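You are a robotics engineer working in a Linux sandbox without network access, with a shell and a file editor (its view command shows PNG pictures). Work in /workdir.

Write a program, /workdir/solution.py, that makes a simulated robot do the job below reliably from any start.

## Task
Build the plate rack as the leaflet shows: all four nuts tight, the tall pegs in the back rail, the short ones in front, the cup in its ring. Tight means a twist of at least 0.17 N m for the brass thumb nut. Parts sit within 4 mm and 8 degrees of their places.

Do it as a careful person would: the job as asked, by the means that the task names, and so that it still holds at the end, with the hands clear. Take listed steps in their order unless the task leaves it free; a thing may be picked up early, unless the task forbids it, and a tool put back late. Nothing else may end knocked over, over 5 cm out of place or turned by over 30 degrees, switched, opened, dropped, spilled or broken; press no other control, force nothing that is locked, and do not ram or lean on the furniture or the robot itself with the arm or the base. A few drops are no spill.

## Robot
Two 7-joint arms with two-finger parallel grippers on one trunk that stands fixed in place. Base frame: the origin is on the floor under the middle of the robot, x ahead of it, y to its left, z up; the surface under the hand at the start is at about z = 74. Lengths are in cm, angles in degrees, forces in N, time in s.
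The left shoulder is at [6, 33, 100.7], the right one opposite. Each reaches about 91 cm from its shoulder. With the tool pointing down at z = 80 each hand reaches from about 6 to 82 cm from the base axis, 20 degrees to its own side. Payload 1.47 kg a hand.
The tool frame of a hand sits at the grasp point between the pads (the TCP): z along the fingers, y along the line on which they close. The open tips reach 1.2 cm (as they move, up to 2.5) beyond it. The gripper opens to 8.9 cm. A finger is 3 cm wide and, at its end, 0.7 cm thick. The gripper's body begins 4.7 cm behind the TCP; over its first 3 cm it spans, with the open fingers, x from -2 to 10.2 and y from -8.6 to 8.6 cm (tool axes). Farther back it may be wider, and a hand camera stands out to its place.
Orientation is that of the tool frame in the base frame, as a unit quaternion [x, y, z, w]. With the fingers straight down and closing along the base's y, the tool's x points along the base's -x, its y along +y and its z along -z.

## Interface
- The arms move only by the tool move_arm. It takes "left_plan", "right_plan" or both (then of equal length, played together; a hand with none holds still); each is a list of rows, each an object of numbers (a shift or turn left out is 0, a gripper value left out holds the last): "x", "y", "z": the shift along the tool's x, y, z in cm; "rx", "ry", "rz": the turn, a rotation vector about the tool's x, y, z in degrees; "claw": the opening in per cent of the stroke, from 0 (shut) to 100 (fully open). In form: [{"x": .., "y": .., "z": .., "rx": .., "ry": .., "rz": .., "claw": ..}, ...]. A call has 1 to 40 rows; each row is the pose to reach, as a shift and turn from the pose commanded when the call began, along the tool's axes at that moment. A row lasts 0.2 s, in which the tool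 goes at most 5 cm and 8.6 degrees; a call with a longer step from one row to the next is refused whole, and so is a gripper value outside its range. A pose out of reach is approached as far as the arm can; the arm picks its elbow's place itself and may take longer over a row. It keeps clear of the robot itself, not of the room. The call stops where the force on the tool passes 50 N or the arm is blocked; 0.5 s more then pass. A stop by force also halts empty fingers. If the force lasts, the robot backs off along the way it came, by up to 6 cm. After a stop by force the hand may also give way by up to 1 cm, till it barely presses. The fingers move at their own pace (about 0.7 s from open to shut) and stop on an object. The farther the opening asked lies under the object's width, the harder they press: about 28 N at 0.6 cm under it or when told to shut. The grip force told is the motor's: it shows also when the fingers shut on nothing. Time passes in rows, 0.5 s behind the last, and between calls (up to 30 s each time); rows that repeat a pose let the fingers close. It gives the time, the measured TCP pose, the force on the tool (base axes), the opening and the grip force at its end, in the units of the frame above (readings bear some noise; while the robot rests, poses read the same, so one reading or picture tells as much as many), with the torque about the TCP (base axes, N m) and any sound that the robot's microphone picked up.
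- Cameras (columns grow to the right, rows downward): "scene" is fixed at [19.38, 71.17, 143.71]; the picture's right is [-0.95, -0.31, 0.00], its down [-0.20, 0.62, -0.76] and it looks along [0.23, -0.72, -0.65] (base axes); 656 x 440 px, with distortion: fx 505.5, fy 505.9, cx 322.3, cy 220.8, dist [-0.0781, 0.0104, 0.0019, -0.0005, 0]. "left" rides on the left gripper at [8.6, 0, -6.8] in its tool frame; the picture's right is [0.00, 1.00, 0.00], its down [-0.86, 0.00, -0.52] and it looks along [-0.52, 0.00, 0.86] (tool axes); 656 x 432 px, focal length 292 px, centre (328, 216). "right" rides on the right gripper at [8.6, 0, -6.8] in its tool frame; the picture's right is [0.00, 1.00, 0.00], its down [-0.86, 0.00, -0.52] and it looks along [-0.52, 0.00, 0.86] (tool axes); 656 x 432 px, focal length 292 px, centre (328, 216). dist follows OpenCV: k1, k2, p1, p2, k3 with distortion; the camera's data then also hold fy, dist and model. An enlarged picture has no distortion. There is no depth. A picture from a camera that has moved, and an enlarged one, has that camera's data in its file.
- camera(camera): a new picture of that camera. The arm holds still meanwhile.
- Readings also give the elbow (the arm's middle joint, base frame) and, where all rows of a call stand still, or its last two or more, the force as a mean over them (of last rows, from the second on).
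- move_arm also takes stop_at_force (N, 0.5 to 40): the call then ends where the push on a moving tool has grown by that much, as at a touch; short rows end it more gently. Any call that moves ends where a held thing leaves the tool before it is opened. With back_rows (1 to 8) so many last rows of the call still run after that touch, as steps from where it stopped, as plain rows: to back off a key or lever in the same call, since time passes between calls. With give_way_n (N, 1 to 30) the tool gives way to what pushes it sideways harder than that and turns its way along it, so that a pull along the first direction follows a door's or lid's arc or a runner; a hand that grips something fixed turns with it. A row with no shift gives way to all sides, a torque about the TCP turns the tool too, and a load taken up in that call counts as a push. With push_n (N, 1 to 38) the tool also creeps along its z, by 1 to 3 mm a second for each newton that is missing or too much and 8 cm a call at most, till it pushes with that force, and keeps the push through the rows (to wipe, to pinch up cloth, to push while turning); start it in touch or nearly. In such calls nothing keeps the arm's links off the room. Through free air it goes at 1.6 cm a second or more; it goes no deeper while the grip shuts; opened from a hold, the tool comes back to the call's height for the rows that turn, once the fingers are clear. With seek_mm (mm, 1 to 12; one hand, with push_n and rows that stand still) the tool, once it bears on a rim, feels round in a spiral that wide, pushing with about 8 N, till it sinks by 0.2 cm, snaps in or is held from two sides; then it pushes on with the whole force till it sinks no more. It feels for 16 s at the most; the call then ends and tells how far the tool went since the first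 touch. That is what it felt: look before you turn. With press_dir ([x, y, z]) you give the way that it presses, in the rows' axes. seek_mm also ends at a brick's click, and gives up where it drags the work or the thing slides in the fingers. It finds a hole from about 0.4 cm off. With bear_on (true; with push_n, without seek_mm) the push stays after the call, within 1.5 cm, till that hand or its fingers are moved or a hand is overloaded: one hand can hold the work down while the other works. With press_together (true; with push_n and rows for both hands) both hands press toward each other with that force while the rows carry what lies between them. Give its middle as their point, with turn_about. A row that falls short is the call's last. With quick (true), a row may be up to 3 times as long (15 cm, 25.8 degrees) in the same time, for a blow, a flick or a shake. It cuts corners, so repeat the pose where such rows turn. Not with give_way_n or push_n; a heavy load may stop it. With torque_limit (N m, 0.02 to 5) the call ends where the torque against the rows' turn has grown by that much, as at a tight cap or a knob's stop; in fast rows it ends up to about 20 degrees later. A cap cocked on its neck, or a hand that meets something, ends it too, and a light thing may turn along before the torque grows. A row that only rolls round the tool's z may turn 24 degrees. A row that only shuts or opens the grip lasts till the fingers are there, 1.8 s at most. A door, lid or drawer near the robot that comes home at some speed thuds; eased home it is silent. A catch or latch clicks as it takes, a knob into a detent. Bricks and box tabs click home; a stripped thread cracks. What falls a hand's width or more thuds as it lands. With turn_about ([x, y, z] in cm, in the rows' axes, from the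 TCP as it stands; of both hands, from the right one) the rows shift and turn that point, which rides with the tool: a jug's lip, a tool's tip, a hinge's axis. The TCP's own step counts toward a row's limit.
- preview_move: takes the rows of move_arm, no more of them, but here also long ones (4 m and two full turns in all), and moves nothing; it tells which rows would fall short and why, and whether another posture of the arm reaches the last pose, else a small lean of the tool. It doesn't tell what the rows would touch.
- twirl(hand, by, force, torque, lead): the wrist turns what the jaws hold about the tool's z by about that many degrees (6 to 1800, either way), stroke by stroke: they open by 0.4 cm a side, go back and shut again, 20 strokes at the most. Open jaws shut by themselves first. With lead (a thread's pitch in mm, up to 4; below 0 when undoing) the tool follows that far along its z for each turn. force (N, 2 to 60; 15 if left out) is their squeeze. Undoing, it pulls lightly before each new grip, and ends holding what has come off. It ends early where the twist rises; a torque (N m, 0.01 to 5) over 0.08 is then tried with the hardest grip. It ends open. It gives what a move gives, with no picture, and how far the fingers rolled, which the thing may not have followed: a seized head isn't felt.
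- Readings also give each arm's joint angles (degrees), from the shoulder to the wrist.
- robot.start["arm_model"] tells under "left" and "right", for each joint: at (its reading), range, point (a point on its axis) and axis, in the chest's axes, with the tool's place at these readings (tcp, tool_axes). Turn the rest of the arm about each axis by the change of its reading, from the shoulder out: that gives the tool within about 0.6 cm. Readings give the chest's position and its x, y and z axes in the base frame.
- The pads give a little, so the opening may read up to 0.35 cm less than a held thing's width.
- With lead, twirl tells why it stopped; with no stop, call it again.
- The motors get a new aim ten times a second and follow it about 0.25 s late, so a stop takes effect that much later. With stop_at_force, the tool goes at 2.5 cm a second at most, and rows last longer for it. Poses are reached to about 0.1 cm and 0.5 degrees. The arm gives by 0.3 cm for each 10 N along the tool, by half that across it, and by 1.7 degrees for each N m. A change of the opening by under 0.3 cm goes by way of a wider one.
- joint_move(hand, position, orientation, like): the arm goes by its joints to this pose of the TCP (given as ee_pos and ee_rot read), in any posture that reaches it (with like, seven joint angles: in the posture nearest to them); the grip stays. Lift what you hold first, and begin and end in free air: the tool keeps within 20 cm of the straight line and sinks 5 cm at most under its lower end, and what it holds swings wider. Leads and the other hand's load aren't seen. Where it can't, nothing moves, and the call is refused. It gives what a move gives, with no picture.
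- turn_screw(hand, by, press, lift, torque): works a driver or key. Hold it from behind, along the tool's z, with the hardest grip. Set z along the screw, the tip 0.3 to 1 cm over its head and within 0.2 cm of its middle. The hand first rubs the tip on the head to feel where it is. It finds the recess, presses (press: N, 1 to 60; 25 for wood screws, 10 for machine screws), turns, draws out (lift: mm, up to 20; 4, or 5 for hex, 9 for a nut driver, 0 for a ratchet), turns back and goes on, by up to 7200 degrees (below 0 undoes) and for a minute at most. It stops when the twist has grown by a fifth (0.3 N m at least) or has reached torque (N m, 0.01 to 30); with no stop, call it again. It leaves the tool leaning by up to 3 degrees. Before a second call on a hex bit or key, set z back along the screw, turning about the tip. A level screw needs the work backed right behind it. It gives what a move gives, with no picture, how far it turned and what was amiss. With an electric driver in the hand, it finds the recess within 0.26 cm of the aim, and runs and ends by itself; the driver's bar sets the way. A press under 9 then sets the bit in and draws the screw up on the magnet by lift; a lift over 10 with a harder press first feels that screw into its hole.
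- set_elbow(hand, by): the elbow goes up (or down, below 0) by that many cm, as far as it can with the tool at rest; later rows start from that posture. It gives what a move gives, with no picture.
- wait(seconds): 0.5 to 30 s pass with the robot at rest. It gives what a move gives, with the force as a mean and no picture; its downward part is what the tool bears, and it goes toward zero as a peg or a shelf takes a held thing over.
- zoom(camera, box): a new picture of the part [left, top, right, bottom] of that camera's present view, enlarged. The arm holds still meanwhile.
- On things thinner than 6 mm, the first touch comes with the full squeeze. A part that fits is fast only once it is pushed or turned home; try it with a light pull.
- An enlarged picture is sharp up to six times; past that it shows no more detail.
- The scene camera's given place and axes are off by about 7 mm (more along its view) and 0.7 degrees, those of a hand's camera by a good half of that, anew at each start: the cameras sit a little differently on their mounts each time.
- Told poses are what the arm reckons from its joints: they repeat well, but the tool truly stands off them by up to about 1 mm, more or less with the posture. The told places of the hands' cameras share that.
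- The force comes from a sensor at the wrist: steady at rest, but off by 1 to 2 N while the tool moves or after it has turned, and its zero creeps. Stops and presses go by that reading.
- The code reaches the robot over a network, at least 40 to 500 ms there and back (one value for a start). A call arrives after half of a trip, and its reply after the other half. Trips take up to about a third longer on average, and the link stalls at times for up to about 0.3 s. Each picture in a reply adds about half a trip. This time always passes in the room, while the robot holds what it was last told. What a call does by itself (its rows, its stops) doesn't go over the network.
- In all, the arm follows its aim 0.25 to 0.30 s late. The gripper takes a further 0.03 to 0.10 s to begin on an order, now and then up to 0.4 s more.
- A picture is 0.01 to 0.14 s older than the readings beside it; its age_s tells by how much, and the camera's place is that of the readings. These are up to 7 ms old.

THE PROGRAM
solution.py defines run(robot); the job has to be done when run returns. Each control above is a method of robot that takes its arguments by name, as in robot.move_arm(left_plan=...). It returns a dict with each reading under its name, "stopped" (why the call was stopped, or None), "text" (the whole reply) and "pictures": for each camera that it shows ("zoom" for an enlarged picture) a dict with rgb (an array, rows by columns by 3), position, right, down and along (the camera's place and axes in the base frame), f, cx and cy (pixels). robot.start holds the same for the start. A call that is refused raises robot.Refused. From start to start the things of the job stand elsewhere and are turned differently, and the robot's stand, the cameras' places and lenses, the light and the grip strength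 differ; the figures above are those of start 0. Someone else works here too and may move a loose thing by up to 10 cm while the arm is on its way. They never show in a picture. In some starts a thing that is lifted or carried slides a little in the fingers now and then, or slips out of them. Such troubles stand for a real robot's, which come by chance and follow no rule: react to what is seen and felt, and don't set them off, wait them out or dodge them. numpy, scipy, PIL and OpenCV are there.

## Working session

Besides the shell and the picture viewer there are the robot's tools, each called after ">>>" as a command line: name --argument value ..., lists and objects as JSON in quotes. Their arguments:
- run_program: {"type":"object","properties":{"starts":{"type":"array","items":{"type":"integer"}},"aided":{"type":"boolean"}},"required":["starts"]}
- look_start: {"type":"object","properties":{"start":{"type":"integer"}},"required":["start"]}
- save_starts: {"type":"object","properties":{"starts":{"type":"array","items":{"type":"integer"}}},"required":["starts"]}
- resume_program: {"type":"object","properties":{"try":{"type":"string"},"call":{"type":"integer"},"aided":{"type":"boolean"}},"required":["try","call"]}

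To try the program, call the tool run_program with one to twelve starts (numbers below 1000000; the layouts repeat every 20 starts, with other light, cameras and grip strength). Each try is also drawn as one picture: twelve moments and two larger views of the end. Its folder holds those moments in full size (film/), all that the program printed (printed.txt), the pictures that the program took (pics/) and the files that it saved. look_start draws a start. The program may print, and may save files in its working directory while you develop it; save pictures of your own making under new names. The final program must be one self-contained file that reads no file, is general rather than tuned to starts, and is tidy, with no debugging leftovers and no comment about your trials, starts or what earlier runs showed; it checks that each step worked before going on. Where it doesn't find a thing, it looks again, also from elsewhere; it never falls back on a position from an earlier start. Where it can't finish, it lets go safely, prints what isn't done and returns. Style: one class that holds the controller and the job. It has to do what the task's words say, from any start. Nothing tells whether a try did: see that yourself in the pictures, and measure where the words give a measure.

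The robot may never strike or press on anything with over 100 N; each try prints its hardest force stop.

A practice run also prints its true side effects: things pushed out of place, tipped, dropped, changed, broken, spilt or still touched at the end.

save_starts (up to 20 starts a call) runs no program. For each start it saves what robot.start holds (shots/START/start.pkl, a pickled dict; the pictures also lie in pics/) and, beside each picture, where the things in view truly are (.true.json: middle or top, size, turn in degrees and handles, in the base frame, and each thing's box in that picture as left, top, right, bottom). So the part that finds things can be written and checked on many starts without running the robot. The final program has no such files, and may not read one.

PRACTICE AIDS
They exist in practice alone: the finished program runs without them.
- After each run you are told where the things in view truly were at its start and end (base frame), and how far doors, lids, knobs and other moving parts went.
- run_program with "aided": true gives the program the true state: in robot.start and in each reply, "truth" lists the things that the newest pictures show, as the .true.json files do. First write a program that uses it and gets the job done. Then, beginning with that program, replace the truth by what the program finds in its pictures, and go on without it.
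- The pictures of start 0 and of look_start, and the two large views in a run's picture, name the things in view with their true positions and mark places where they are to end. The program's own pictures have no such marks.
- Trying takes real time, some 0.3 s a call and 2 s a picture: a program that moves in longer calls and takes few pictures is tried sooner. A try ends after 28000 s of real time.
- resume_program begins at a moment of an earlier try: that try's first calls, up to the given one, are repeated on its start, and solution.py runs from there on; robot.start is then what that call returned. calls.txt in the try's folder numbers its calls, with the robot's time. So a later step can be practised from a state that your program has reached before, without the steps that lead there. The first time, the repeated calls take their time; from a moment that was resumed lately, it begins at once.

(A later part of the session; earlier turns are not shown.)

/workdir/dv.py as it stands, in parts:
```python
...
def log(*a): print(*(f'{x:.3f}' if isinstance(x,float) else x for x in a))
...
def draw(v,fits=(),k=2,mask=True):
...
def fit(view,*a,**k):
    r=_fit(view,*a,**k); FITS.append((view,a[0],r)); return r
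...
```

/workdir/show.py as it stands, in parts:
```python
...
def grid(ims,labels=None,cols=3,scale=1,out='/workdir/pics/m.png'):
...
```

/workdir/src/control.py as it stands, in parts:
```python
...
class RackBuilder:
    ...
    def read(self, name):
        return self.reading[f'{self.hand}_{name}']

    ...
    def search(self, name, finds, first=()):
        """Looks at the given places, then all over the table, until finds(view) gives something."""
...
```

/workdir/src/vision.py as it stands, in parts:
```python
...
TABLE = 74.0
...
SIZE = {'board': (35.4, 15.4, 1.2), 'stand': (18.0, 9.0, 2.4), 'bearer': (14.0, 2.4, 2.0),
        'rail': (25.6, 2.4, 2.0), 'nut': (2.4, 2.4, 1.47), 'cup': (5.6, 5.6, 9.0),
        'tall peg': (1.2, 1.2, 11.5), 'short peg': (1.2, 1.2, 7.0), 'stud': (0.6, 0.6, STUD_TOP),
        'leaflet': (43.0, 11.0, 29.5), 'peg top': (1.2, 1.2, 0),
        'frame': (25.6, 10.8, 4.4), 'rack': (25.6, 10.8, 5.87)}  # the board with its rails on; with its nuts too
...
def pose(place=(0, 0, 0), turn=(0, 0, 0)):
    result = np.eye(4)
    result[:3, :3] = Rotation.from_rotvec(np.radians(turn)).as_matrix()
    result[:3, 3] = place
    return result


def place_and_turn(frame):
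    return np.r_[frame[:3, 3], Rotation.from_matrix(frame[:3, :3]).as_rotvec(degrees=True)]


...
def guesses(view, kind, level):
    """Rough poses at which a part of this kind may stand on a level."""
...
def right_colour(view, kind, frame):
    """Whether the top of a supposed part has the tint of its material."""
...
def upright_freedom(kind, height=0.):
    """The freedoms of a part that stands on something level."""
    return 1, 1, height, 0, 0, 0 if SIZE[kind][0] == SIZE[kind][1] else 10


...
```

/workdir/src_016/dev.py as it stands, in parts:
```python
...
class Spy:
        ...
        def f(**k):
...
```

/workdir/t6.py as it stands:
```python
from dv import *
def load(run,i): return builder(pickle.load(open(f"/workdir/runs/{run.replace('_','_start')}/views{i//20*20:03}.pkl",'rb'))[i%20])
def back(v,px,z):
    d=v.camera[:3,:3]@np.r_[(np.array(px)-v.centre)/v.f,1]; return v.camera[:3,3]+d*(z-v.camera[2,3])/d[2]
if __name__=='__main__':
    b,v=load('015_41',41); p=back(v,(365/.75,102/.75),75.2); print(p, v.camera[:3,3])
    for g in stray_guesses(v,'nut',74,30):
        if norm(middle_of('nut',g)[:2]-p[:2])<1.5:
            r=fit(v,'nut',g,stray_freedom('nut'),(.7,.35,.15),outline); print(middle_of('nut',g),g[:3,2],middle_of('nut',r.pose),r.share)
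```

>>> run_program --starts '[72,73,74,75,76,77,78,79,81,87,88,84]'

```text
start 72: the program ran to its end; ended at 1117 s after 553 calls; force stops 0; side effects: none; picture: runs/017_start72/film.png
truly, at the start (base frame, cm): blue drip board middle [60.1, 10.0, 76.8], turned -88.0 degrees; notched bearer middle [74.4, 41.0, 75.0], turned 85.0 degrees; peg rail middle [40.5, 7.4, 75.0], turned -95.0 degrees; notched bearer middle [59.8, 34.5, 75.0], turned 79.0 degrees; peg rail middle [48.4, 8.4, 75.0], turned -91.0 degrees; short peg middle [68.5, -21.1, 77.9], turned -112.0 degrees; short peg middle [65.2, -19.7, 77.9], turned -112.0 degrees; short peg middle [61.9, -18.3, 77.9], turned -112.0 degrees; short peg middle [58.6, -17.0, 77.9], turned -112.0 degrees; short peg middle [55.2, -15.6, 77.9], turned -112.0 degrees; tall peg middle [66.4, -26.3, 80.1], turned -112.0 degrees; tall peg middle [63.1, -24.9, 80.1], turned -112.0 degrees; tall peg middle [59.8, -23.5, 80.1], turned -112.0 degrees; tall peg middle [56.4, -22.2, 80.1], turned -112.0 degrees; tall peg middle [53.1, -20.8, 80.1], turned -112.0 degrees; cutlery cup middle [45.4, 32.4, 78.5], turned 142.0 degrees
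truly, at the end (base frame, cm): blue drip board middle [60.0, 10.0, 76.8], turned -88.0 degrees; notched bearer middle [59.3, 25.2, 76.2], turned 93.0 degrees; peg rail middle [55.6, 13.8, 77.4], turned -87.0 degrees; notched bearer middle [60.3, 2.8, 76.2], turned 92.0 degrees; peg rail middle [64.0, 14.1, 77.4], turned -88.0 degrees; short peg middle [68.5, -21.1, 77.9], turned -112.0 degrees; short peg middle [65.2, -19.7, 77.9], turned -112.0 degrees; short peg middle [61.9, -18.3, 77.9], turned -112.0 degrees; short peg middle [55.2, -15.6, 77.9], turned -112.0 degrees; tall peg middle [66.4, -26.3, 80.1], turned -112.0 degrees; tall peg middle [63.1, -24.9, 80.1], turned -112.0 degrees; tall peg middle [59.8, -23.5, 80.1], turned -112.0 degrees; tall peg middle [56.4, -22.2, 80.1], turned -112.0 degrees; tall peg middle [53.1, -20.8, 80.1], turned -112.0 degrees; cutlery cup middle [45.4, 32.4, 78.5], turned 142.0 degrees; brass thumb nut middle [64.5, 3.0, 79.1], turned -151.0 degrees

start 73: the program ran to its end; ended at 882 s after 466 calls; force stops 0; side effects: none; picture: runs/017_start73/film.png
truly, at the start (base frame, cm): blue drip board middle [55.5, 13.2, 76.8], turned -87.0 degrees; notched bearer middle [57.1, 36.1, 75.0], turned 90.0 degrees; peg rail middle [37.3, 16.7, 75.0], turned -94.0 degrees; notched bearer middle [66.9, 47.9, 75.0], turned -83.0 degrees; peg rail middle [42.9, 19.8, 75.0], turned -94.0 degrees; short peg middle [67.7, -15.9, 77.9], turned -109.0 degrees; short peg middle [64.3, -14.8, 77.9], turned -109.0 degrees; short peg middle [60.9, -13.6, 77.9], turned -109.0 degrees; short peg middle [57.5, -12.4, 77.9], turned -109.0 degrees; short peg middle [54.1, -11.2, 77.9], turned -109.0 degrees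; tall peg middle [65.9, -21.2, 80.1], turned -109.0 degrees; tall peg middle [62.5, -20.1, 80.1], turned -109.0 degrees; tall peg middle [59.1, -18.9, 80.1], turned -109.0 degrees; tall peg middle [55.7, -17.7, 80.1], turned -109.0 degrees; tall peg middle [52.3, -16.5, 80.1], turned -109.0 degrees; cutlery cup middle [41.4, 41.0, 78.5], turned 16.0 degrees
truly, at the end (base frame, cm): blue drip board middle [55.6, 13.2, 76.8], turned -87.0 degrees; notched bearer middle [56.0, 6.1, 76.2], turned 93.0 degrees; peg rail middle [59.6, 17.4, 77.4], turned -87.0 degrees; notched bearer middle [54.8, 28.4, 76.2], turned -87.0 degrees; peg rail middle [51.2, 17.0, 77.4], turned -87.0 degrees; short peg middle [64.3, -14.8, 77.9], turned -109.0 degrees; short peg middle [60.9, -13.6, 77.9], turned -109.0 degrees; short peg middle [57.5, -12.4, 77.9], turned -109.0 degrees; short peg middle [54.1, -11.2, 77.9], turned -109.0 degrees; tall peg middle [62.5, -20.1, 80.1], turned -109.0 degrees; tall peg middle [59.1, -18.9, 80.1], turned -109.0 degrees; tall peg middle [55.7, -17.7, 80.1], turned -109.0 degrees; tall peg middle [52.3, -16.5, 80.1], turned -109.0 degrees; cutlery cup middle [41.4, 41.0, 78.5], turned 16.0 degrees; brass thumb nut middle [51.8, 5.8, 79.1], turned -168.0 degrees; brass thumb nut middle [50.6, 28.2, 79.1], turned 112.0 degrees

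start 74: the program ran to its end; ended at 1381 s after 625 calls; force stops 0; side effects: none; picture: runs/017_start74/film.png
truly, at the start (base frame, cm): blue drip board middle [46.3, 24.9, 76.8], turned -89.0 degrees; notched bearer middle [52.8, 52.3, 75.0], turned 77.0 degrees; peg rail middle [26.5, 24.2, 75.0], turned -97.0 degrees; notched bearer middle [35.3, 55.9, 75.0], turned 69.0 degrees; peg rail middle [33.7, 21.4, 75.0], turned -87.0 degrees; short peg middle [54.8, -0.6, 77.9], turned -64.0 degrees; short peg middle [51.5, -2.1, 77.9], turned -64.0 degrees; short peg middle [48.3, -3.7, 77.9], turned -64.0 degrees; short peg middle [45.1, -5.2, 77.9], turned -64.0 degrees; short peg middle [41.8, -6.8, 77.9], turned -64.0 degrees; tall peg middle [57.2, -5.6, 80.1], turned -64.0 degrees; tall peg middle [54.0, -7.2, 80.1], turned -64.0 degrees; tall peg middle [50.7, -8.7, 80.1], turned -64.0 degrees; tall peg middle [47.5, -10.3, 80.1], turned -64.0 degrees; tall peg middle [44.2, -11.8, 80.1], turned -64.0 degrees; cutlery cup middle [28.5, 47.5, 78.5], turned -88.0 degrees
truly, at the end (base frame, cm): blue drip board middle [45.8, 24.8, 76.8], turned -89.0 degrees; notched bearer middle [45.5, 40.0, 76.2], turned 91.0 degrees; peg rail middle [50.0, 28.9, 77.4], turned -89.0 degrees; notched bearer middle [46.0, 17.6, 76.2], turned 91.0 degrees; peg rail middle [41.5, 28.7, 77.4], turned -89.0 degrees; short peg middle [54.8, -0.6, 77.9], turned -64.0 degrees; short peg middle [51.5, -2.1, 77.9], turned -64.0 degrees; short peg middle [48.3, -3.7, 77.9], turned -64.0 degrees; short peg middle [45.1, -5.2, 77.9], turned -64.0 degrees; short peg middle [41.8, -6.8, 77.9], turned -64.0 degrees; tall peg middle [57.2, -5.6, 80.1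], turned -64.0 degrees; tall peg middle [54.0, -7.2, 80.1], turned -64.0 degrees; tall peg middle [50.7, -8.7, 80.1], turned -64.0 degrees; tall peg middle [47.5, -10.3, 80.1], turned -64.0 degrees; tall peg middle [44.2, -11.8, 80.1], turned -64.0 degrees; cutlery cup middle [28.5, 47.5, 78.5], turned -88.0 degrees

start 75: the program ran to its end; ended at 1082 s after 556 calls; force stops 0; side effects: none; picture: runs/017_start75/film.png
truly, at the start (base frame, cm): blue drip board middle [57.8, 17.1, 76.8], turned -90.0 degrees; notched bearer middle [56.6, 41.7, 75.0], turned -98.0 degrees; peg rail middle [37.3, 18.7, 75.0], turned -88.0 degrees; notched bearer middle [57.0, 50.9, 75.0], turned 98.0 degrees; peg rail middle [46.4, 14.2, 75.0], turned -93.0 degrees; short peg middle [74.2, -9.9, 77.9], turned -100.0 degrees; short peg middle [70.6, -9.2, 77.9], turned -100.0 degrees; short peg middle [67.1, -8.6, 77.9], turned -100.0 degrees; short peg middle [63.5, -8.0, 77.9], turned -100.0 degrees; short peg middle [60.0, -7.3, 77.9], turned -100.0 degrees; tall peg middle [73.2, -15.4, 80.1], turned -100.0 degrees; tall peg middle [69.6, -14.7, 80.1], turned -100.0 degrees; tall peg middle [66.1, -14.1, 80.1], turned -100.0 degrees; tall peg middle [62.5, -13.5, 80.1], turned -100.0 degrees; tall peg middle [59.0, -12.8, 80.1], turned -100.0 degrees; cutlery cup middle [42.8, 39.0, 78.5], turned -140.0 degrees
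truly, at the end (base frame, cm): blue drip board middle [57.4, 17.2, 76.8], turned -90.0 degrees; notched bearer middle [57.4, 10.0, 76.2], turned -90.0 degrees; peg rail middle [61.6, 21.2, 77.4], turned -90.0 degrees; notched bearer middle [57.5, 32.4, 76.2], turned 90.0 degrees; peg rail middle [53.2, 21.2, 77.4], turned -90.0 degrees; short peg middle [74.2, -9.9, 77.9], turned -100.0 degrees; short peg middle [70.6, -9.2, 77.9], turned -100.0 degrees; short peg middle [67.1, -8.6, 77.9], turned -100.0 degrees; short peg middle [63.5, -8.0, 77.9], turned -100.0 degrees; short peg middle [60.0, -7.3, 77.9], turned -100.0 degrees; tall peg middle [73.2, -15.4, 80.1], turned -100.0 degrees; tall peg middle [69.6, -14.7, 80.1], turned -100.0 degrees; tall peg middle [66.1, -14.1, 80.1], turned -100.0 degrees; tall peg middle [62.5, -13.5, 80.1], turned -100.0 degrees; tall peg middle [59.0, -12.8, 80.1], turned -100.0 degrees; cutlery cup middle [42.8, 39.0, 78.5], turned -140.0 degrees

start 76: the program ran to its end; ended at 294 s after 119 calls; force stops 0; side effects: none; picture: runs/017_start76/film.png
truly, at the start (base frame, cm): blue drip board middle [61.7, 16.9, 76.8], turned -92.0 degrees; notched bearer middle [62.2, 42.4, 75.0], turned -114.0 degrees; peg rail middle [39.7, 17.3, 75.0], turned -91.0 degrees; notched bearer middle [68.6, 49.8, 75.0], turned -88.0 degrees; peg rail middle [47.3, 21.3, 75.0], turned -78.0 degrees; short peg middle [66.9, -4.9, 77.9], turned -87.0 degrees; short peg middle [63.3, -5.0, 77.9], turned -87.0 degrees; short peg middle [59.7, -5.2, 77.9], turned -87.0 degrees; short peg middle [56.1, -5.3, 77.9], turned -87.0 degrees; short peg middle [52.5, -5.5, 77.9], turned -87.0 degrees; tall peg middle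 [67.2, -10.5, 80.1], turned -87.0 degrees; tall peg middle [63.6, -10.6, 80.1], turned -87.0 degrees; tall peg middle [60.0, -10.8, 80.1], turned -87.0 degrees; tall peg middle [56.4, -10.9, 80.1], turned -87.0 degrees; tall peg middle [52.8, -11.1, 80.1], turned -87.0 degrees; cutlery cup middle [45.9, 42.9, 78.5], turned -4.0 degrees
truly, at the end (base frame, cm): blue drip board middle [61.6, 16.9, 76.8], turned -92.0 degrees; notched bearer middle [51.5, 40.7, 75.2], turned 0.0 degrees; peg rail middle [39.7, 17.3, 75.0], turned -91.0 degrees; notched bearer middle [61.2, 9.7, 76.2], turned -91.0 degrees; peg rail middle [47.3, 21.3, 75.0], turned -78.0 degrees; short peg middle [66.9, -4.9, 77.9], turned -87.0 degrees; short peg middle [63.3, -5.0, 77.9], turned -87.0 degrees; short peg middle [59.7, -5.2, 77.9], turned -87.0 degrees; short peg middle [56.1, -5.3, 77.9], turned -87.0 degrees; short peg middle [52.5, -5.5, 77.9], turned -87.0 degrees; tall peg middle [67.2, -10.5, 80.1], turned -87.0 degrees; tall peg middle [63.6, -10.6, 80.1], turned -87.0 degrees; tall peg middle [60.0, -10.8, 80.1], turned -87.0 degrees; tall peg middle [56.4, -10.9, 80.1], turned -87.0 degrees; tall peg middle [52.8, -11.1, 80.1], turned -87.0 degrees; cutlery cup middle [45.7, 43.0, 78.5], turned -8.0 degrees
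FAIL 1 no bearer is to be seen

start 77: the program ran to its end; ended at 1027 s after 500 calls; force stops 0; side effects: none; picture: runs/017_start77/film.png
truly, at the start (base frame, cm): blue drip board middle [47.4, 21.8, 76.8], turned -92.0 degrees; notched bearer middle [48.7, 43.2, 75.0], turned -95.0 degrees; peg rail middle [28.9, 19.9, 75.0], turned -92.0 degrees; notched bearer middle [47.5, 53.9, 75.0], turned -92.0 degrees; peg rail middle [33.3, 18.1, 75.0], turned -90.0 degrees; short peg middle [53.3, -10.8, 77.9], turned -107.0 degrees; short peg middle [49.8, -9.7, 77.9], turned -107.0 degrees; short peg middle [46.4, -8.6, 77.9], turned -107.0 degrees; short peg middle [43.0, -7.5, 77.9], turned -107.0 degrees; short peg middle [39.5, -6.4, 77.9], turned -107.0 degrees; tall peg middle [51.6, -16.1, 80.1], turned -107.0 degrees; tall peg middle [48.1, -15.0, 80.1], turned -107.0 degrees; tall peg middle [44.7, -13.9, 80.1], turned -107.0 degrees; tall peg middle [41.3, -12.9, 80.1], turned -107.0 degrees; tall peg middle [37.8, -11.8, 80.1], turned -107.0 degrees; cutlery cup middle [33.0, 51.5, 78.5], turned -108.0 degrees
truly, at the end (base frame, cm): blue drip board middle [47.2, 21.8, 76.8], turned -92.0 degrees; notched bearer middle [46.9, 14.7, 76.2], turned -92.0 degrees; peg rail middle [51.6, 25.7, 77.4], turned -92.0 degrees; notched bearer middle [47.8, 37.0, 76.2], turned -92.0 degrees; peg rail middle [43.2, 26.0, 77.4], turned -92.0 degrees; short peg middle [49.8, -9.7, 77.9], turned -107.0 degrees; short peg middle [46.4, -8.6, 77.9], turned -107.0 degrees; short peg middle [43.0, -7.5, 77.9], turned -107.0 degrees; short peg middle [39.5, -6.4, 77.9], turned -107.0 degrees; tall peg middle [51.6, -16.1, 80.1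], turned -107.0 degrees; tall peg middle [48.1, -15.0, 80.1], turned -107.0 degrees; tall peg middle [44.7, -13.9, 80.1], turned -107.0 degrees; tall peg middle [41.3, -12.9, 80.1], turned -107.0 degrees; tall peg middle [37.8, -11.8, 80.1], turned -107.0 degrees; cutlery cup middle [33.0, 51.5, 78.5], turned -108.0 degrees; brass thumb nut middle [42.8, 14.8, 79.1], turned 177.0 degrees

start 78: the program ran to its end; ended at 1034 s after 534 calls; force stops 0; side effects: none; picture: runs/017_start78/film.png
truly, at the start (base frame, cm): blue drip board middle [61.9, 18.6, 76.8], turned -87.0 degrees; notched bearer middle [41.4, 46.0, 75.0], turned 178.0 degrees; peg rail middle [41.6, 18.9, 75.0], turned -83.0 degrees; notched bearer middle [64.1, 48.3, 75.0], turned 109.0 degrees; peg rail middle [49.9, 20.7, 75.0], turned -89.0 degrees; short peg middle [63.9, -7.3, 77.9], turned -73.0 degrees; short peg middle [60.5, -8.4, 77.9], turned -73.0 degrees; short peg middle [57.1, -9.5, 77.9], turned -73.0 degrees; short peg middle [53.6, -10.5, 77.9], turned -73.0 degrees; short peg middle [50.2, -11.6, 77.9], turned -73.0 degrees; tall peg middle [65.6, -12.6, 80.1], turned -73.0 degrees; tall peg middle [62.2, -13.7, 80.1], turned -73.0 degrees; tall peg middle [58.7, -14.8, 80.1], turned -73.0 degrees; tall peg middle [55.3, -15.9, 80.1], turned -73.0 degrees; tall peg middle [51.9, -16.9, 80.1], turned -73.0 degrees; cutlery cup middle [48.9, 47.3, 78.5], turned -97.0 degrees
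truly, at the end (base frame, cm): blue drip board middle [61.5, 18.6, 76.8], turned -88.0 degrees; notched bearer middle [61.8, 11.4, 76.2], turned 93.0 degrees; peg rail middle [65.6, 22.8, 77.4], turned -88.0 degrees; notched bearer middle [60.9, 33.8, 76.2], turned 92.0 degrees; peg rail middle [57.2, 22.4, 77.4], turned -88.0 degrees; short peg middle [57.1, -9.5, 77.9], turned -73.0 degrees; short peg middle [53.6, -10.5, 77.9], turned -73.0 degrees; short peg middle [50.2, -11.6, 77.9], turned -73.0 degrees; tall peg middle [55.3, -15.9, 80.1], turned -73.0 degrees; tall peg middle [51.9, -16.9, 80.1], turned -73.0 degrees; cutlery cup middle [48.9, 47.3, 78.5], turned -97.0 degrees; brass thumb nut middle [66.0, 11.6, 79.1], turned -169.0 degrees; brass thumb nut middle [56.7, 33.6, 79.1], turned -160.0 degrees; brass thumb nut middle [57.7, 11.2, 79.1], turned 132.0 degrees; brass thumb nut middle [65.1, 34.0, 79.1], turned -60.0 degrees; plate rack leaflet middle [78.4, 21.5, 88.8], turned -89.0 degrees

start 79: the program ran to its end; ended at 93 s after 40 calls; force stops 0; side effects: none; picture: runs/017_start79/film.png
truly, at the start (base frame, cm): blue drip board middle [46.5, 5.8, 76.8], turned -90.0 degrees; notched bearer middle [41.3, 27.5, 75.0], turned 94.0 degrees; peg rail middle [25.8, 9.4, 75.0], turned -94.0 degrees; notched bearer middle [47.4, 35.4, 75.0], turned -91.0 degrees; peg rail middle [31.1, 13.6, 75.0], turned -90.0 degrees; short peg middle [48.1, -17.4, 77.9], turned -91.0 degrees; short peg middle [44.5, -17.3, 77.9], turned -91.0 degrees; short peg middle [40.9, -17.2, 77.9], turned -91.0 degrees; short peg middle [37.3, -17.2, 77.9], turned -91.0 degrees; short peg middle [33.7, -17.1, 77.9], turned -91.0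 degrees; tall peg middle [48.0, -23.0, 80.1], turned -91.0 degrees; tall peg middle [44.4, -22.9, 80.1], turned -91.0 degrees; tall peg middle [40.8, -22.8, 80.1], turned -91.0 degrees; tall peg middle [37.2, -22.8, 80.1], turned -91.0 degrees; tall peg middle [33.6, -22.7, 80.1], turned -91.0 degrees; cutlery cup middle [30.9, 36.0, 78.5], turned -159.0 degrees
truly, at the end (base frame, cm): blue drip board middle [46.5, 5.8, 76.8], turned -90.0 degrees; notched bearer middle [41.3, 27.5, 75.0], turned 94.0 degrees; peg rail middle [25.8, 9.4, 75.0], turned -94.0 degrees; notched bearer middle [47.4, 35.4, 75.0], turned -91.0 degrees; peg rail middle [31.1, 13.6, 75.0], turned -90.0 degrees; short peg middle [48.1, -17.4, 77.9], turned -91.0 degrees; short peg middle [44.5, -17.3, 77.9], turned -91.0 degrees; short peg middle [40.9, -17.2, 77.9], turned -91.0 degrees; short peg middle [37.3, -17.2, 77.9], turned -91.0 degrees; short peg middle [33.7, -17.1, 77.9], turned -91.0 degrees; tall peg middle [48.0, -23.0, 80.1], turned -91.0 degrees; tall peg middle [44.4, -22.9, 80.1], turned -91.0 degrees; tall peg middle [40.8, -22.8, 80.1], turned -91.0 degrees; tall peg middle [37.2, -22.8, 80.1], turned -91.0 degrees; tall peg middle [33.6, -22.7, 80.1], turned -91.0 degrees; cutlery cup middle [30.9, 36.0, 78.5], turned -159.0 degrees
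Traceback (most recent call last):
  File "solution.py", line 1628, in run
    EXPERIMENT(b) if 'EXPERIMENT' in globals() else b.build()
    ~~~~~~~~~~^^^
  File "solution.py", line 1639, in EXPERIMENT
    if not b.mounts: b.persist(4, b.survey)
                     ~~~~~~~~~^^^^^^^^^^^^^
  File "solution.py", line 1543, in persist
    return step(*arguments)
  File "solution.py", line 1108, in survey
    self.find_leaflet()
    ~~~~~~~~~~~~~~~~~^^
  File "solution.py", line 1057, in find_leaflet
    self.leaflet = (leaflets_in(self.view_from_above(likely, 36, 0)) or self.search('leaflet', leaflets_in, [likely]))[0]
                                                                        ~~~~~~~~~~~^^^^^^^^^^^^^^^^^^^^^^^^^^^^^^^^^^
  File "solution.py", line 1029, in search
    raise RuntimeError(f'no {name} is to be seen')
RuntimeError: no leaflet is to be seen

start 81: the program ran to its end; ended at 996 s after 393 calls; force stops 0; side effects: none; picture: runs/017_start81/film.png
truly, at the start (base frame, cm): blue drip board middle [47.3, 24.9, 76.8], turned -91.0 degrees; notched bearer middle [33.6, 54.4, 75.0], turned -60.0 degrees; peg rail middle [27.2, 23.2, 75.0], turned -82.0 degrees; notched bearer middle [59.1, 53.8, 75.0], turned -96.0 degrees; peg rail middle [36.2, 35.4, 75.0], turned -89.0 degrees; short peg middle [59.7, -6.0, 77.9], turned -104.0 degrees; short peg middle [56.2, -5.1, 77.9], turned -104.0 degrees; short peg middle [52.7, -4.2, 77.9], turned -104.0 degrees; short peg middle [49.2, -3.4, 77.9], turned -104.0 degrees; short peg middle [45.7, -2.5, 77.9], turned -104.0 degrees; tall peg middle [58.3, -11.4, 80.1], turned -104.0 degrees; tall peg middle [54.8, -10.5, 80.1], turned -104.0 degrees; tall peg middle [51.3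, -9.7, 80.1], turned -104.0 degrees; tall peg middle [47.8, -8.8, 80.1], turned -104.0 degrees; tall peg middle [44.3, -7.9, 80.1], turned -104.0 degrees; cutlery cup middle [28.4, 41.8, 78.5], turned 104.0 degrees
truly, at the end (base frame, cm): blue drip board middle [47.2, 24.9, 76.8], turned -91.0 degrees; notched bearer middle [47.0, 17.7, 76.2], turned -91.0 degrees; peg rail middle [51.5, 28.9, 77.4], turned -91.0 degrees; notched bearer middle [47.4, 40.2, 76.2], turned -91.0 degrees; peg rail middle [43.0, 29.1, 77.4], turned -91.0 degrees; short peg middle [59.7, -6.0, 77.9], turned -104.0 degrees; short peg middle [56.2, -5.1, 77.9], turned -104.0 degrees; short peg middle [52.7, -4.2, 77.9], turned -104.0 degrees; short peg middle [49.2, -3.4, 77.9], turned -104.0 degrees; short peg middle [45.7, -2.5, 77.9], turned -104.0 degrees; tall peg middle [58.3, -11.4, 80.1], turned -104.0 degrees; tall peg middle [54.8, -10.5, 80.1], turned -104.0 degrees; tall peg middle [51.3, -9.7, 80.1], turned -104.0 degrees; tall peg middle [47.8, -8.8, 80.1], turned -104.0 degrees; tall peg middle [44.3, -7.9, 80.1], turned -104.0 degrees; cutlery cup middle [28.4, 41.8, 78.5], turned 104.0 degrees
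FAIL 5 a step went wrong time and again

start 87: the program ran to its end; ended at 1302 s after 654 calls; force stops 0; side effects: none; picture: runs/017_start87/film.png
truly, at the start (base frame, cm): blue drip board middle [47.9, 7.4, 76.8], turned -89.0 degrees; notched bearer middle [60.1, 37.0, 75.0], turned 113.0 degrees; peg rail middle [27.8, 9.4, 75.0], turned -88.0 degrees; notched bearer middle [43.3, 35.1, 75.0], turned -18.0 degrees; peg rail middle [35.0, 10.9, 75.0], turned -88.0 degrees; short peg middle [50.5, -18.1, 77.9], turned -96.0 degrees; short peg middle [46.9, -17.7, 77.9], turned -96.0 degrees; short peg middle [43.4, -17.3, 77.9], turned -96.0 degrees; short peg middle [39.8, -16.9, 77.9], turned -96.0 degrees; short peg middle [36.2, -16.5, 77.9], turned -96.0 degrees; tall peg middle [49.9, -23.6, 80.1], turned -96.0 degrees; tall peg middle [46.3, -23.2, 80.1], turned -96.0 degrees; tall peg middle [42.7, -22.8, 80.1], turned -96.0 degrees; tall peg middle [39.2, -22.4, 80.1], turned -96.0 degrees; tall peg middle [35.6, -22.0, 80.1], turned -96.0 degrees; cutlery cup middle [29.6, 31.5, 78.5], turned 63.0 degrees
truly, at the end (base frame, cm): blue drip board middle [47.1, 7.7, 76.8], turned -89.0 degrees; notched bearer middle [46.8, 22.9, 76.2], turned 91.0 degrees; peg rail middle [51.2, 11.8, 77.4], turned -89.0 degrees; notched bearer middle [47.1, 0.5, 76.2], turned -89.0 degrees; peg rail middle [42.8, 11.7, 77.4], turned -89.0 degrees; short peg middle [50.5, -18.1, 77.9], turned -96.0 degrees; short peg middle [46.9, -17.7, 77.9], turned -96.0 degrees; short peg middle [43.4, -17.3, 77.9], turned -96.0 degrees; short peg middle [39.8, -16.9, 77.9], turned -96.0 degrees; short peg middle [36.2, -16.5, 77.9],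 turned -96.0 degrees; tall peg middle [49.9, -23.6, 80.1], turned -96.0 degrees; tall peg middle [46.3, -23.2, 80.1], turned -96.0 degrees; tall peg middle [42.7, -22.8, 80.1], turned -96.0 degrees; tall peg middle [39.2, -22.4, 80.1], turned -96.0 degrees; tall peg middle [35.6, -22.0, 80.1], turned -96.0 degrees; cutlery cup middle [29.6, 31.5, 78.5], turned 63.0 degrees
FAIL 7 a step went wrong time and again

start 88: the program ran to its end; ended at 1236 s after 611 calls; force stops 0; side effects: none; picture: runs/017_start88/film.png
truly, at the start (base frame, cm): blue drip board middle [57.4, 20.5, 76.8], turned -87.0 degrees; notched bearer middle [56.9, 42.8, 75.0], turned -81.0 degrees; peg rail middle [35.7, 21.6, 75.0], turned -88.0 degrees; notched bearer middle [55.7, 50.3, 75.0], turned 93.0 degrees; peg rail middle [43.7, 16.7, 75.0], turned -85.0 degrees; short peg middle [59.1, -6.6, 77.9], turned -67.0 degrees; short peg middle [55.8, -8.1, 77.9], turned -67.0 degrees; short peg middle [52.5, -9.5, 77.9], turned -67.0 degrees; short peg middle [49.2, -10.9, 77.9], turned -67.0 degrees; short peg middle [45.9, -12.3, 77.9], turned -67.0 degrees; tall peg middle [61.3, -11.8, 80.1], turned -67.0 degrees; tall peg middle [58.0, -13.2, 80.1], turned -67.0 degrees; tall peg middle [54.7, -14.6, 80.1], turned -67.0 degrees; tall peg middle [51.4, -16.1, 80.1], turned -67.0 degrees; tall peg middle [48.1, -17.5, 80.1], turned -67.0 degrees; cutlery cup middle [44.6, 43.5, 78.5], turned -97.0 degrees
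truly, at the end (base frame, cm): blue drip board middle [57.1, 20.5, 76.8], turned -87.0 degrees; notched bearer middle [57.4, 13.2, 76.2], turned -87.0 degrees; peg rail middle [61.0, 24.6, 77.4], turned -87.0 degrees; notched bearer middle [56.4, 35.6, 76.2], turned 93.0 degrees; peg rail middle [52.7, 24.2, 77.4], turned -87.0 degrees; short peg middle [59.1, -6.6, 77.9], turned -67.0 degrees; short peg middle [55.8, -8.1, 77.9], turned -67.0 degrees; short peg middle [52.5, -9.5, 77.9], turned -67.0 degrees; short peg middle [49.2, -10.9, 77.9], turned -67.0 degrees; short peg middle [45.9, -12.3, 77.9], turned -67.0 degrees; tall peg middle [61.3, -11.8, 80.1], turned -67.0 degrees; tall peg middle [58.0, -13.2, 80.1], turned -67.0 degrees; tall peg middle [54.7, -14.6, 80.1], turned -67.0 degrees; tall peg middle [51.4, -16.1, 80.1], turned -67.0 degrees; tall peg middle [48.1, -17.5, 80.1], turned -67.0 degrees; cutlery cup middle [44.6, 43.5, 78.5], turned -97.0 degrees

start 84: the program ran to its end; ended at 1057 s after 510 calls; force stops 0; side effects: none; picture: runs/017_start84/film.png
truly, at the start (base frame, cm): blue drip board middle [50.0, 8.9, 76.8], turned -93.0 degrees; notched bearer middle [48.7, 31.5, 75.0], turned -86.0 degrees; peg rail middle [32.3, 13.4, 75.0], turned -97.0 degrees; notched bearer middle [49.4, 41.8, 75.0], turned -84.0 degrees; peg rail middle [38.1, 10.7, 75.0], turned -91.0 degrees; short peg middle [57.8, -21.6, 77.9], turned -119.0 degrees; short peg middle [54.6, -19.9, 77.9], turned -119.0 degrees; short peg middle [51.5, -18.2, 77.9], turned -119.0 degrees; short peg middle [48.3, -16.4, 77.9], turned -119.0 degrees; short peg middle [45.2, -14.7, 77.9], turned -119.0 degrees; tall peg middle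 [55.1, -26.5, 80.1], turned -119.0 degrees; tall peg middle [52.0, -24.8, 80.1], turned -119.0 degrees; tall peg middle [48.8, -23.1, 80.1], turned -119.0 degrees; tall peg middle [45.6, -21.4, 80.1], turned -119.0 degrees; tall peg middle [42.5, -19.6, 80.1], turned -119.0 degrees; cutlery cup middle [35.9, 39.8, 78.5], turned -112.0 degrees
truly, at the end (base frame, cm): blue drip board middle [49.8, 8.9, 76.8], turned -93.0 degrees; notched bearer middle [49.5, 1.8, 76.2], turned -93.0 degrees; peg rail middle [54.2, 12.7, 77.4], turned -93.0 degrees; notched bearer middle [50.5, 24.1, 76.2], turned -93.0 degrees; peg rail middle [45.8, 13.1, 77.4], turned -93.0 degrees; short peg middle [57.8, -21.6, 77.9], turned -119.0 degrees; short peg middle [54.6, -19.9, 77.9], turned -119.0 degrees; short peg middle [51.5, -18.2, 77.9], turned -119.0 degrees; short peg middle [48.3, -16.4, 77.9], turned -119.0 degrees; short peg middle [45.2, -14.7, 77.9], turned -119.0 degrees; tall peg middle [55.1, -26.5, 80.1], turned -119.0 degrees; tall peg middle [52.0, -24.8, 80.1], turned -119.0 degrees; tall peg middle [48.8, -23.1, 80.1], turned -119.0 degrees; tall peg middle [45.6, -21.4, 80.1], turned -119.0 degrees; tall peg middle [42.5, -19.6, 80.1], turned -119.0 degrees; cutlery cup middle [35.9, 39.8, 78.5], turned -112.0 degrees
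```

```bash
cd /workdir && sed -i "s/AB={/AB={'drawn clear':'DRAW',/" ev.py && python3 ev.py 017; grep -h "leaflet \[" runs/017_*/log.txt | awk 'NR%2==0' | cut -c1-100; grep "^#" runs/017_start79/log.txt | head -8 | cut -c1-120
```

```text
017_start72 
  0: D s (z76.2 u1.0 0.82)
  1: D s (z76.2 u1.0 0.87)
  2: D s (z75.2 u0.0 0.93)
  3: UP s (z74.9 u1.0 0.98)
  4: D s (z76.0 u-1.0 0.97) UP s (z75.3 u0.0 0.99)
  5: D s (z76.0 u1.0 0.99)
  7: UP s (z75.2 u0.0 1.) UP s (z74.7 u1.0 0.98)
017_start73 
  0: D s (z76.2 u1.0 0.79)
  1: s*4 D s (z75.0 u1.0 0.82)
  3: D s (z74.9 u1.0 0.97)
  4: D s (z74.8 u1.0 0.99)
017_start74 
  3: D s (z74.9 u1.0 0.98)
  4: miss s (z74.8 u1.0 0.96)
  5: D s (z74.8 u-1.0 0.95)
  6: D s (z76.0 u1.0 0.95) c26.8 DRAW s (z75.9 u1.0 0.95) DRAW s (z76.6 u-0.6 0.94) slip s (z76.0 u1.0 0.92) miss s (z76.0 u1.0 0.95) c29.2 DRAW s (z76.0 u1.0 0.94) c32.9 DRAW s (z76.6 u-0.7 0.9) UP s (z74.7 u1.0 0.99)
  7: UP s (z75.3 u0.0 0.97) UP s (z74.8 u1.0 0.97)
017_start75 
  0: D s (z76.2 u1.0 0.85)
  2: D s (z77.6 u1.0 0.97)
  5: D s (z74.7 u1.0 0.98)
  7: D s (z74.8 u-1.0 0.92) UP s (z75.2 u0.0 0.96) UP s (z74.7 u1.0 0.95)
017_start76 
  0: slip s*2 (z75.2 u0.0 0.81)
  1: UP s*16 FAIL
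017_start77 
  3: D s (z75.1 u1.0 0.98)
  5: D s x*3 s (z74.8 u1.0 0.95)
  6: D s (z74.8 u1.0 0.99)
  7: D s (z74.7 u1.0 0.96)
017_start78 
  5: D s (z74.8 u1.0 0.97)
  6: D s (z76.1 u-0.6 0.93) DRAW s (z76.0 u-0.6 0.96) DRAW s (z76.0 u-0.6 0.95) DRAW s (z76.0 u-1.0 0.93) UP s (z75.2 u0.0 0.98)
  7: moved s (z74.7 u1.0 0.96) D s (z74.8 u1.0 1.)
017_start79 
  -1: CRASH
017_start81 
  1: D s (z75.0 u1.0 0.8) slip s (z75.0 u1.0 0.82)
  2: D s (z78.2 u1.0 0.96)
  3: stuck s (z77.5 u1.0 0.95)
  5: D s x (z76.5 u0.0 0.93) DRAW s (z76.5 u0.0 0.95) c31.6 DRAW s (z76.6 u0.0 0.95) DRAW s (z76.4 u0.0 0.95) c29.3 DRAW s x (z76.5 u0.0 0.95) DRAW s (z76.5 u0.0 0.94) c25.6 DRAW s (z76.6 u0.0 0.94) DRAW s (z76.5 u0.0 0.84) c32.7 DRAW s (z76.5 u0.0 0.91) c30.2 DRAW s (z76.6 u0.0 0.94) DRAW s (z76.5 u0.0 0.91) c30.8 DRAW FAIL
017_start84 
  1: D s (z75.0 u1.0 0.85)
  2: moved s (z75.0 u1.0 0.95) D s (z77.3 u1.0 0.91)
  4: D s (z74.7 u1.0 0.99)
  7: D s (z74.8 u1.0 0.96)
017_start87 
  0: D s (z76.2 u1.0 0.84)
  4: D s (z74.8 u-1.0 0.91)
  5: D heldup
  6: miss s (z74.9 u1.0 0.98) D s (z74.9 u1.0 0.96)
  7: UP s (z75.3 u0.0 1.) UP s (z75.2 u0.0 1.) UP s (z75.3 u-0.0 0.99) UP s (z75.2 u-0.0 0.99) UP s (z75.3 u-0.0 0.99) UP s (z75.3 u-0.0 0.99) UP s (z75.2 u-0.0 1.) UP s (z75.3 u-0.0 0.99) UP s (z75.3 u-0.0 0.99) UP s (z75.3 u-0.0 0.99) UP s (z75.3 u-0.0 0.99) UP FAIL
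017_start88 
  0: D s (z76.2 u1.0 0.8)
  4: miss s (z74.7 u1.0 1.) D s (z74.8 u-1.0 0.88)
  5: D s (z76.6 u-0.6 0.92) UP s (z74.7 u1.0 0.98)
  6: miss s (z74.8 u1.0 0.96)
  7: D s (z74.8 u-1.0 0.97) UP s (z75.2 u0.0 0.96) UP s (z74.7 u1.0 0.99)
board [59.88 13.95 74. 0. 0. -87.59] leaflet [71.81 10.47 74. -0. -0. -90.42]
board [55.22 17.31 74. 0. 0. -86.98] leaflet [67.74 15.35 74. 0. 0. -89.89]
board [46.19 28.84 74. 0. 0. -89.11] leaflet [57.73 25.24 74. -0. -0. -90.25]
board [57.86 21.23 74. -0. -0. -90.31] leaflet [67.92 22.25 74. 0. 0. -89.17]
board [61.8 20.7 74. -0. -0. -92.21] leaflet [72.78 20.32 74. -0. -0. -90.18]
board [47.58 25.83 74. -0. -0. -92.14] leaflet [57.75 20.26 74. 0. 0. -89.88]
board [61.65 22.6 74. 0. 0. -87.26] leaflet [72.76 21.4 74. 0. 0. -89.27]
board [47.34 28.76 74. -0. -0. -91.19] leaflet [57.31 24.59 74. 0. 0. -89.57]
board [50.24 12.96 74. -0. -0. -93.38] leaflet [60.72 14.24 74. -0. -0. -90.46]
board [47.79 11.38 74. 0. 0. -88.86] leaflet [57.75 10.35 74. -0. -0. -90.03]
board [57.15 24.43 74. 0. 0. -87.48] leaflet [67.93 20.73 74. 0. 0. -89.1]
#1 t1.2 r mv 3 [49.5 -29.24 101.99] [180. -0. 0.] o8.88/0 J 75 -62 74 -160 ez 129
#2 t7.0 r mv 25 [36.28 -52.07 104.95] [12.3 0.2 0.] o8.88/0 J 14 -36 80 -27 ez 128
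#3 t10.0 r mv 11 [32. -59.97 105.98] [-45.9 0.1 -0.3] o8.88/0 J -2 -36 80 14 ez 129
#4 V0 survey 1
#5 t14.3 l mv 14 [48.47 9.11 103.81] [-113.2 15. 0.1] o8.88/0 J 72 -51 75 -96 ez 130
#6 V1 view_from_above 1
#7 t19.7 l mv 20 [43.04 9.67 102.98] [-7.5 30. -0.2] o8.88/0 J 40 -2 41 45 ez 129
#8 V2 view_from_above 1
```

```bash
cd /workdir && export OMP_NUM_THREADS=1; cat > t13.py <<'EOF'
from t6 import *
ims=[];L=[]
for run in sorted(glob.glob('runs/017*')):
    r=run[5:].replace('start','')
    for i in (2,8):
        b,v=load(r,i)
        if b.leaflet is not None: continue
        fits=sorted([fit(v,'leaflet',g,upright_freedom('leaflet')) for g in guesses(v,'leaflet',TABLE)],key=lambda f:-f.share*f.seen)
        print(r,i,[(place_and_turn(f.pose)[[0,1,5]].round(1).tolist(),round(float(f.share),2),round(float(f.seen),2),bool(right_colour(v,'leaflet',f.pose))) for f in fits[:1]])
        if i==2 and r[-2:] in('79','72','81'): ims.append(draw(v,fits[:1]));L.append(r)
grid(ims,L,3,.4)
EOF
python3 t13.py
```

```text
017_72 2 [([71.6, 10.5, -90.3], 0.82, 1.0, True)]
017_73 2 [([67.8, 15.5, -89.7], 0.99, 1.0, True)]
017_73 8 [([67.7, 15.6, -89.8], 0.82, 1.0, True)]
017_74 2 [([38.3, 17.6, -89.1], 0.65, 0.97, True)]
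017_75 2 [([67.3, 21.0, -89.0], 0.81, 1.0, True)]
017_75 8 [([31.2, 33.8, -90.0], 0.74, 0.95, False)]
017_76 2 [([72.6, 20.1, -90.3], 1.0, 1.0, True)]
017_76 8 [([36.7, 17.4, -90.0], 1.0, 0.52, True)]
017_77 2 [([58.1, 20.2, -90.2], 0.95, 1.0, True)]
017_77 8 [([57.8, 20.3, -89.9], 1.0, 1.0, True)]
017_78 2 [([72.6, 21.8, -89.2], 0.99, 1.0, True)]
017_78 8 [([72.7, 21.5, -89.3], 0.81, 1.0, True)]
017_79 2 [([57.4, 11.3, -90.4], 0.81, 1.0, True)]
017_79 8 [([21.5, 23.5, -89.8], 0.73, 1.0, False)]
017_81 2 [([56.9, 24.8, -89.0], 0.81, 1.0, True)]
017_84 2 [([60.7, 14.3, -90.1], 0.81, 1.0, True)]
017_87 2 [([58.2, 10.2, -89.7], 0.84, 1.0, True)]
017_88 2 [([32.1, 19.9, -89.8], 0.99, 0.54, False)]
```

View /workdir/pics/m.png

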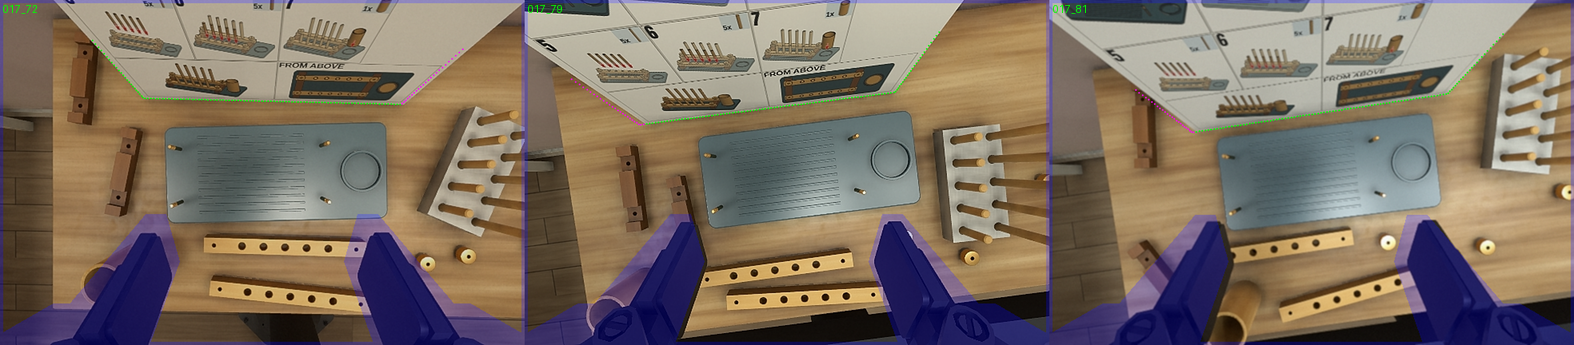

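```bash
cd /workdir && export OMP_NUM_THREADS=1; cat > t15.py <<'EOF'
from t6 import *
import dv
V=[]
for run in sorted(glob.glob('runs/017*')):
    r=run[5:].replace('start','')
    if r=='017_79': V.append((r,load(r,2)[1],pose((57.4,11.3,74),(0,0,-90.4)))); continue
    t=open(run+'/log.txt').read().split('\n'); k=[i for i,l in enumerate(t) if 'leaflet [' in l]
    import re
    ids=[int(re.search(r' V(\d+)',l)[1]) for l in t[:k[-1]] if re.search(r' V(\d+)',l)]
    L=load(r,ids[-1])[0].leaflet
    m=[int(re.search(r' V(\d+)',l)[1]) for l in t[[i for i,l in enumerate(t) if l.startswith('mount')][0]:] if re.search(r' V(\d+)',l)][0]
    V+= [(r,load(r,2)[1],L),(r+'c',load(r,m)[1],L)]
for w in (41.6,41.8,42,42.2,42.4,42.6):
    dv.SIZE['leaflet']=(w,11,29.5)
    for h in (0,1):
        print(w,h,np.array([max(fit(v,'leaflet',L@pose((x,y,0)),upright_freedom('leaflet',h)).share for x in (-1,0,1) for y in (-.5,0,.5)) for r,v,L in V]))
EOF
python3 t15.py
```

```text
41.6 0 [0.88 0.95 0.89 0.96 0.82 0.95 0.95 0.95 0.82 0.95 0.82 0.93 0.82 0.97 0.82 0.82 0.93 0.98 0.98 0.82 0.92 1.   0.98]
41.6 1 [1.   1.   0.99 1.   0.98 1.   1.   1.   1.   1.   0.95 1.   1.   1.   1.   1.   1.   1.   1.   0.96 1.   1.   1.  ]
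41.8 0 [0.82 0.98 0.98 0.9  0.8  0.98 1.   0.98 0.92 0.98 0.91 0.97 0.93 0.87 0.91 0.82 0.97 0.94 0.95 0.82 0.98 1.   0.93]
41.8 1 [1.   1.   0.98 1.   0.98 1.   1.   1.   1.   1.   0.95 1.   1.   1.   1.   1.   1.   1.   1.   0.96 1.   1.   1.  ]
42 0 [0.82 0.9  0.92 0.82 0.9  0.89 0.95 0.91 0.98 0.89 0.94 0.87 0.96 0.82 0.99 0.82 0.9  0.82 0.82 0.84 0.95 0.81 0.82]
42 1 [1.   1.   0.99 1.   1.   1.   1.   1.   1.   1.   0.96 1.   1.   1.   1.   1.   1.   1.   1.   0.98 1.   1.   1.  ]
42.2 0 [0.86 0.82 0.82 0.82 0.98 0.83 0.81 0.82 0.95 0.82 0.87 0.82 0.92 0.82 1.   1.   0.82 0.82 0.82 0.93 0.82 0.81 0.83]
42.2 1 [1.   1.   0.99 1.   1.   1.   1.   1.   1.   1.   0.96 1.   1.   1.   1.   1.   1.   1.   1.   0.98 1.   1.   1.  ]
42.4 0 [0.95 0.83 0.82 0.89 0.92 0.83 0.81 0.82 0.82 0.82 0.82 0.82 0.82 0.92 0.85 1.   0.82 0.9  0.87 0.99 0.81 0.82 0.92]
42.4 1 [1.   1.   0.99 1.   1.   1.   1.   1.   1.   1.   0.97 1.   1.   1.   1.   1.   1.   1.   1.   0.98 1.   1.   1.  ]
42.6 0 [0.97 0.97 0.86 1.   0.82 0.95 0.82 0.92 0.82 0.95 0.82 0.89 0.82 1.   0.81 0.85 0.9  1.   0.98 0.88 0.94 0.81 0.99]
42.6 1 [1.   1.   0.99 1.   1.   1.   1.   1.   1.   1.   0.98 1.   1.   1.   1.   1.   1.   1.   1.   0.98 1.   1.   1.  ]
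```

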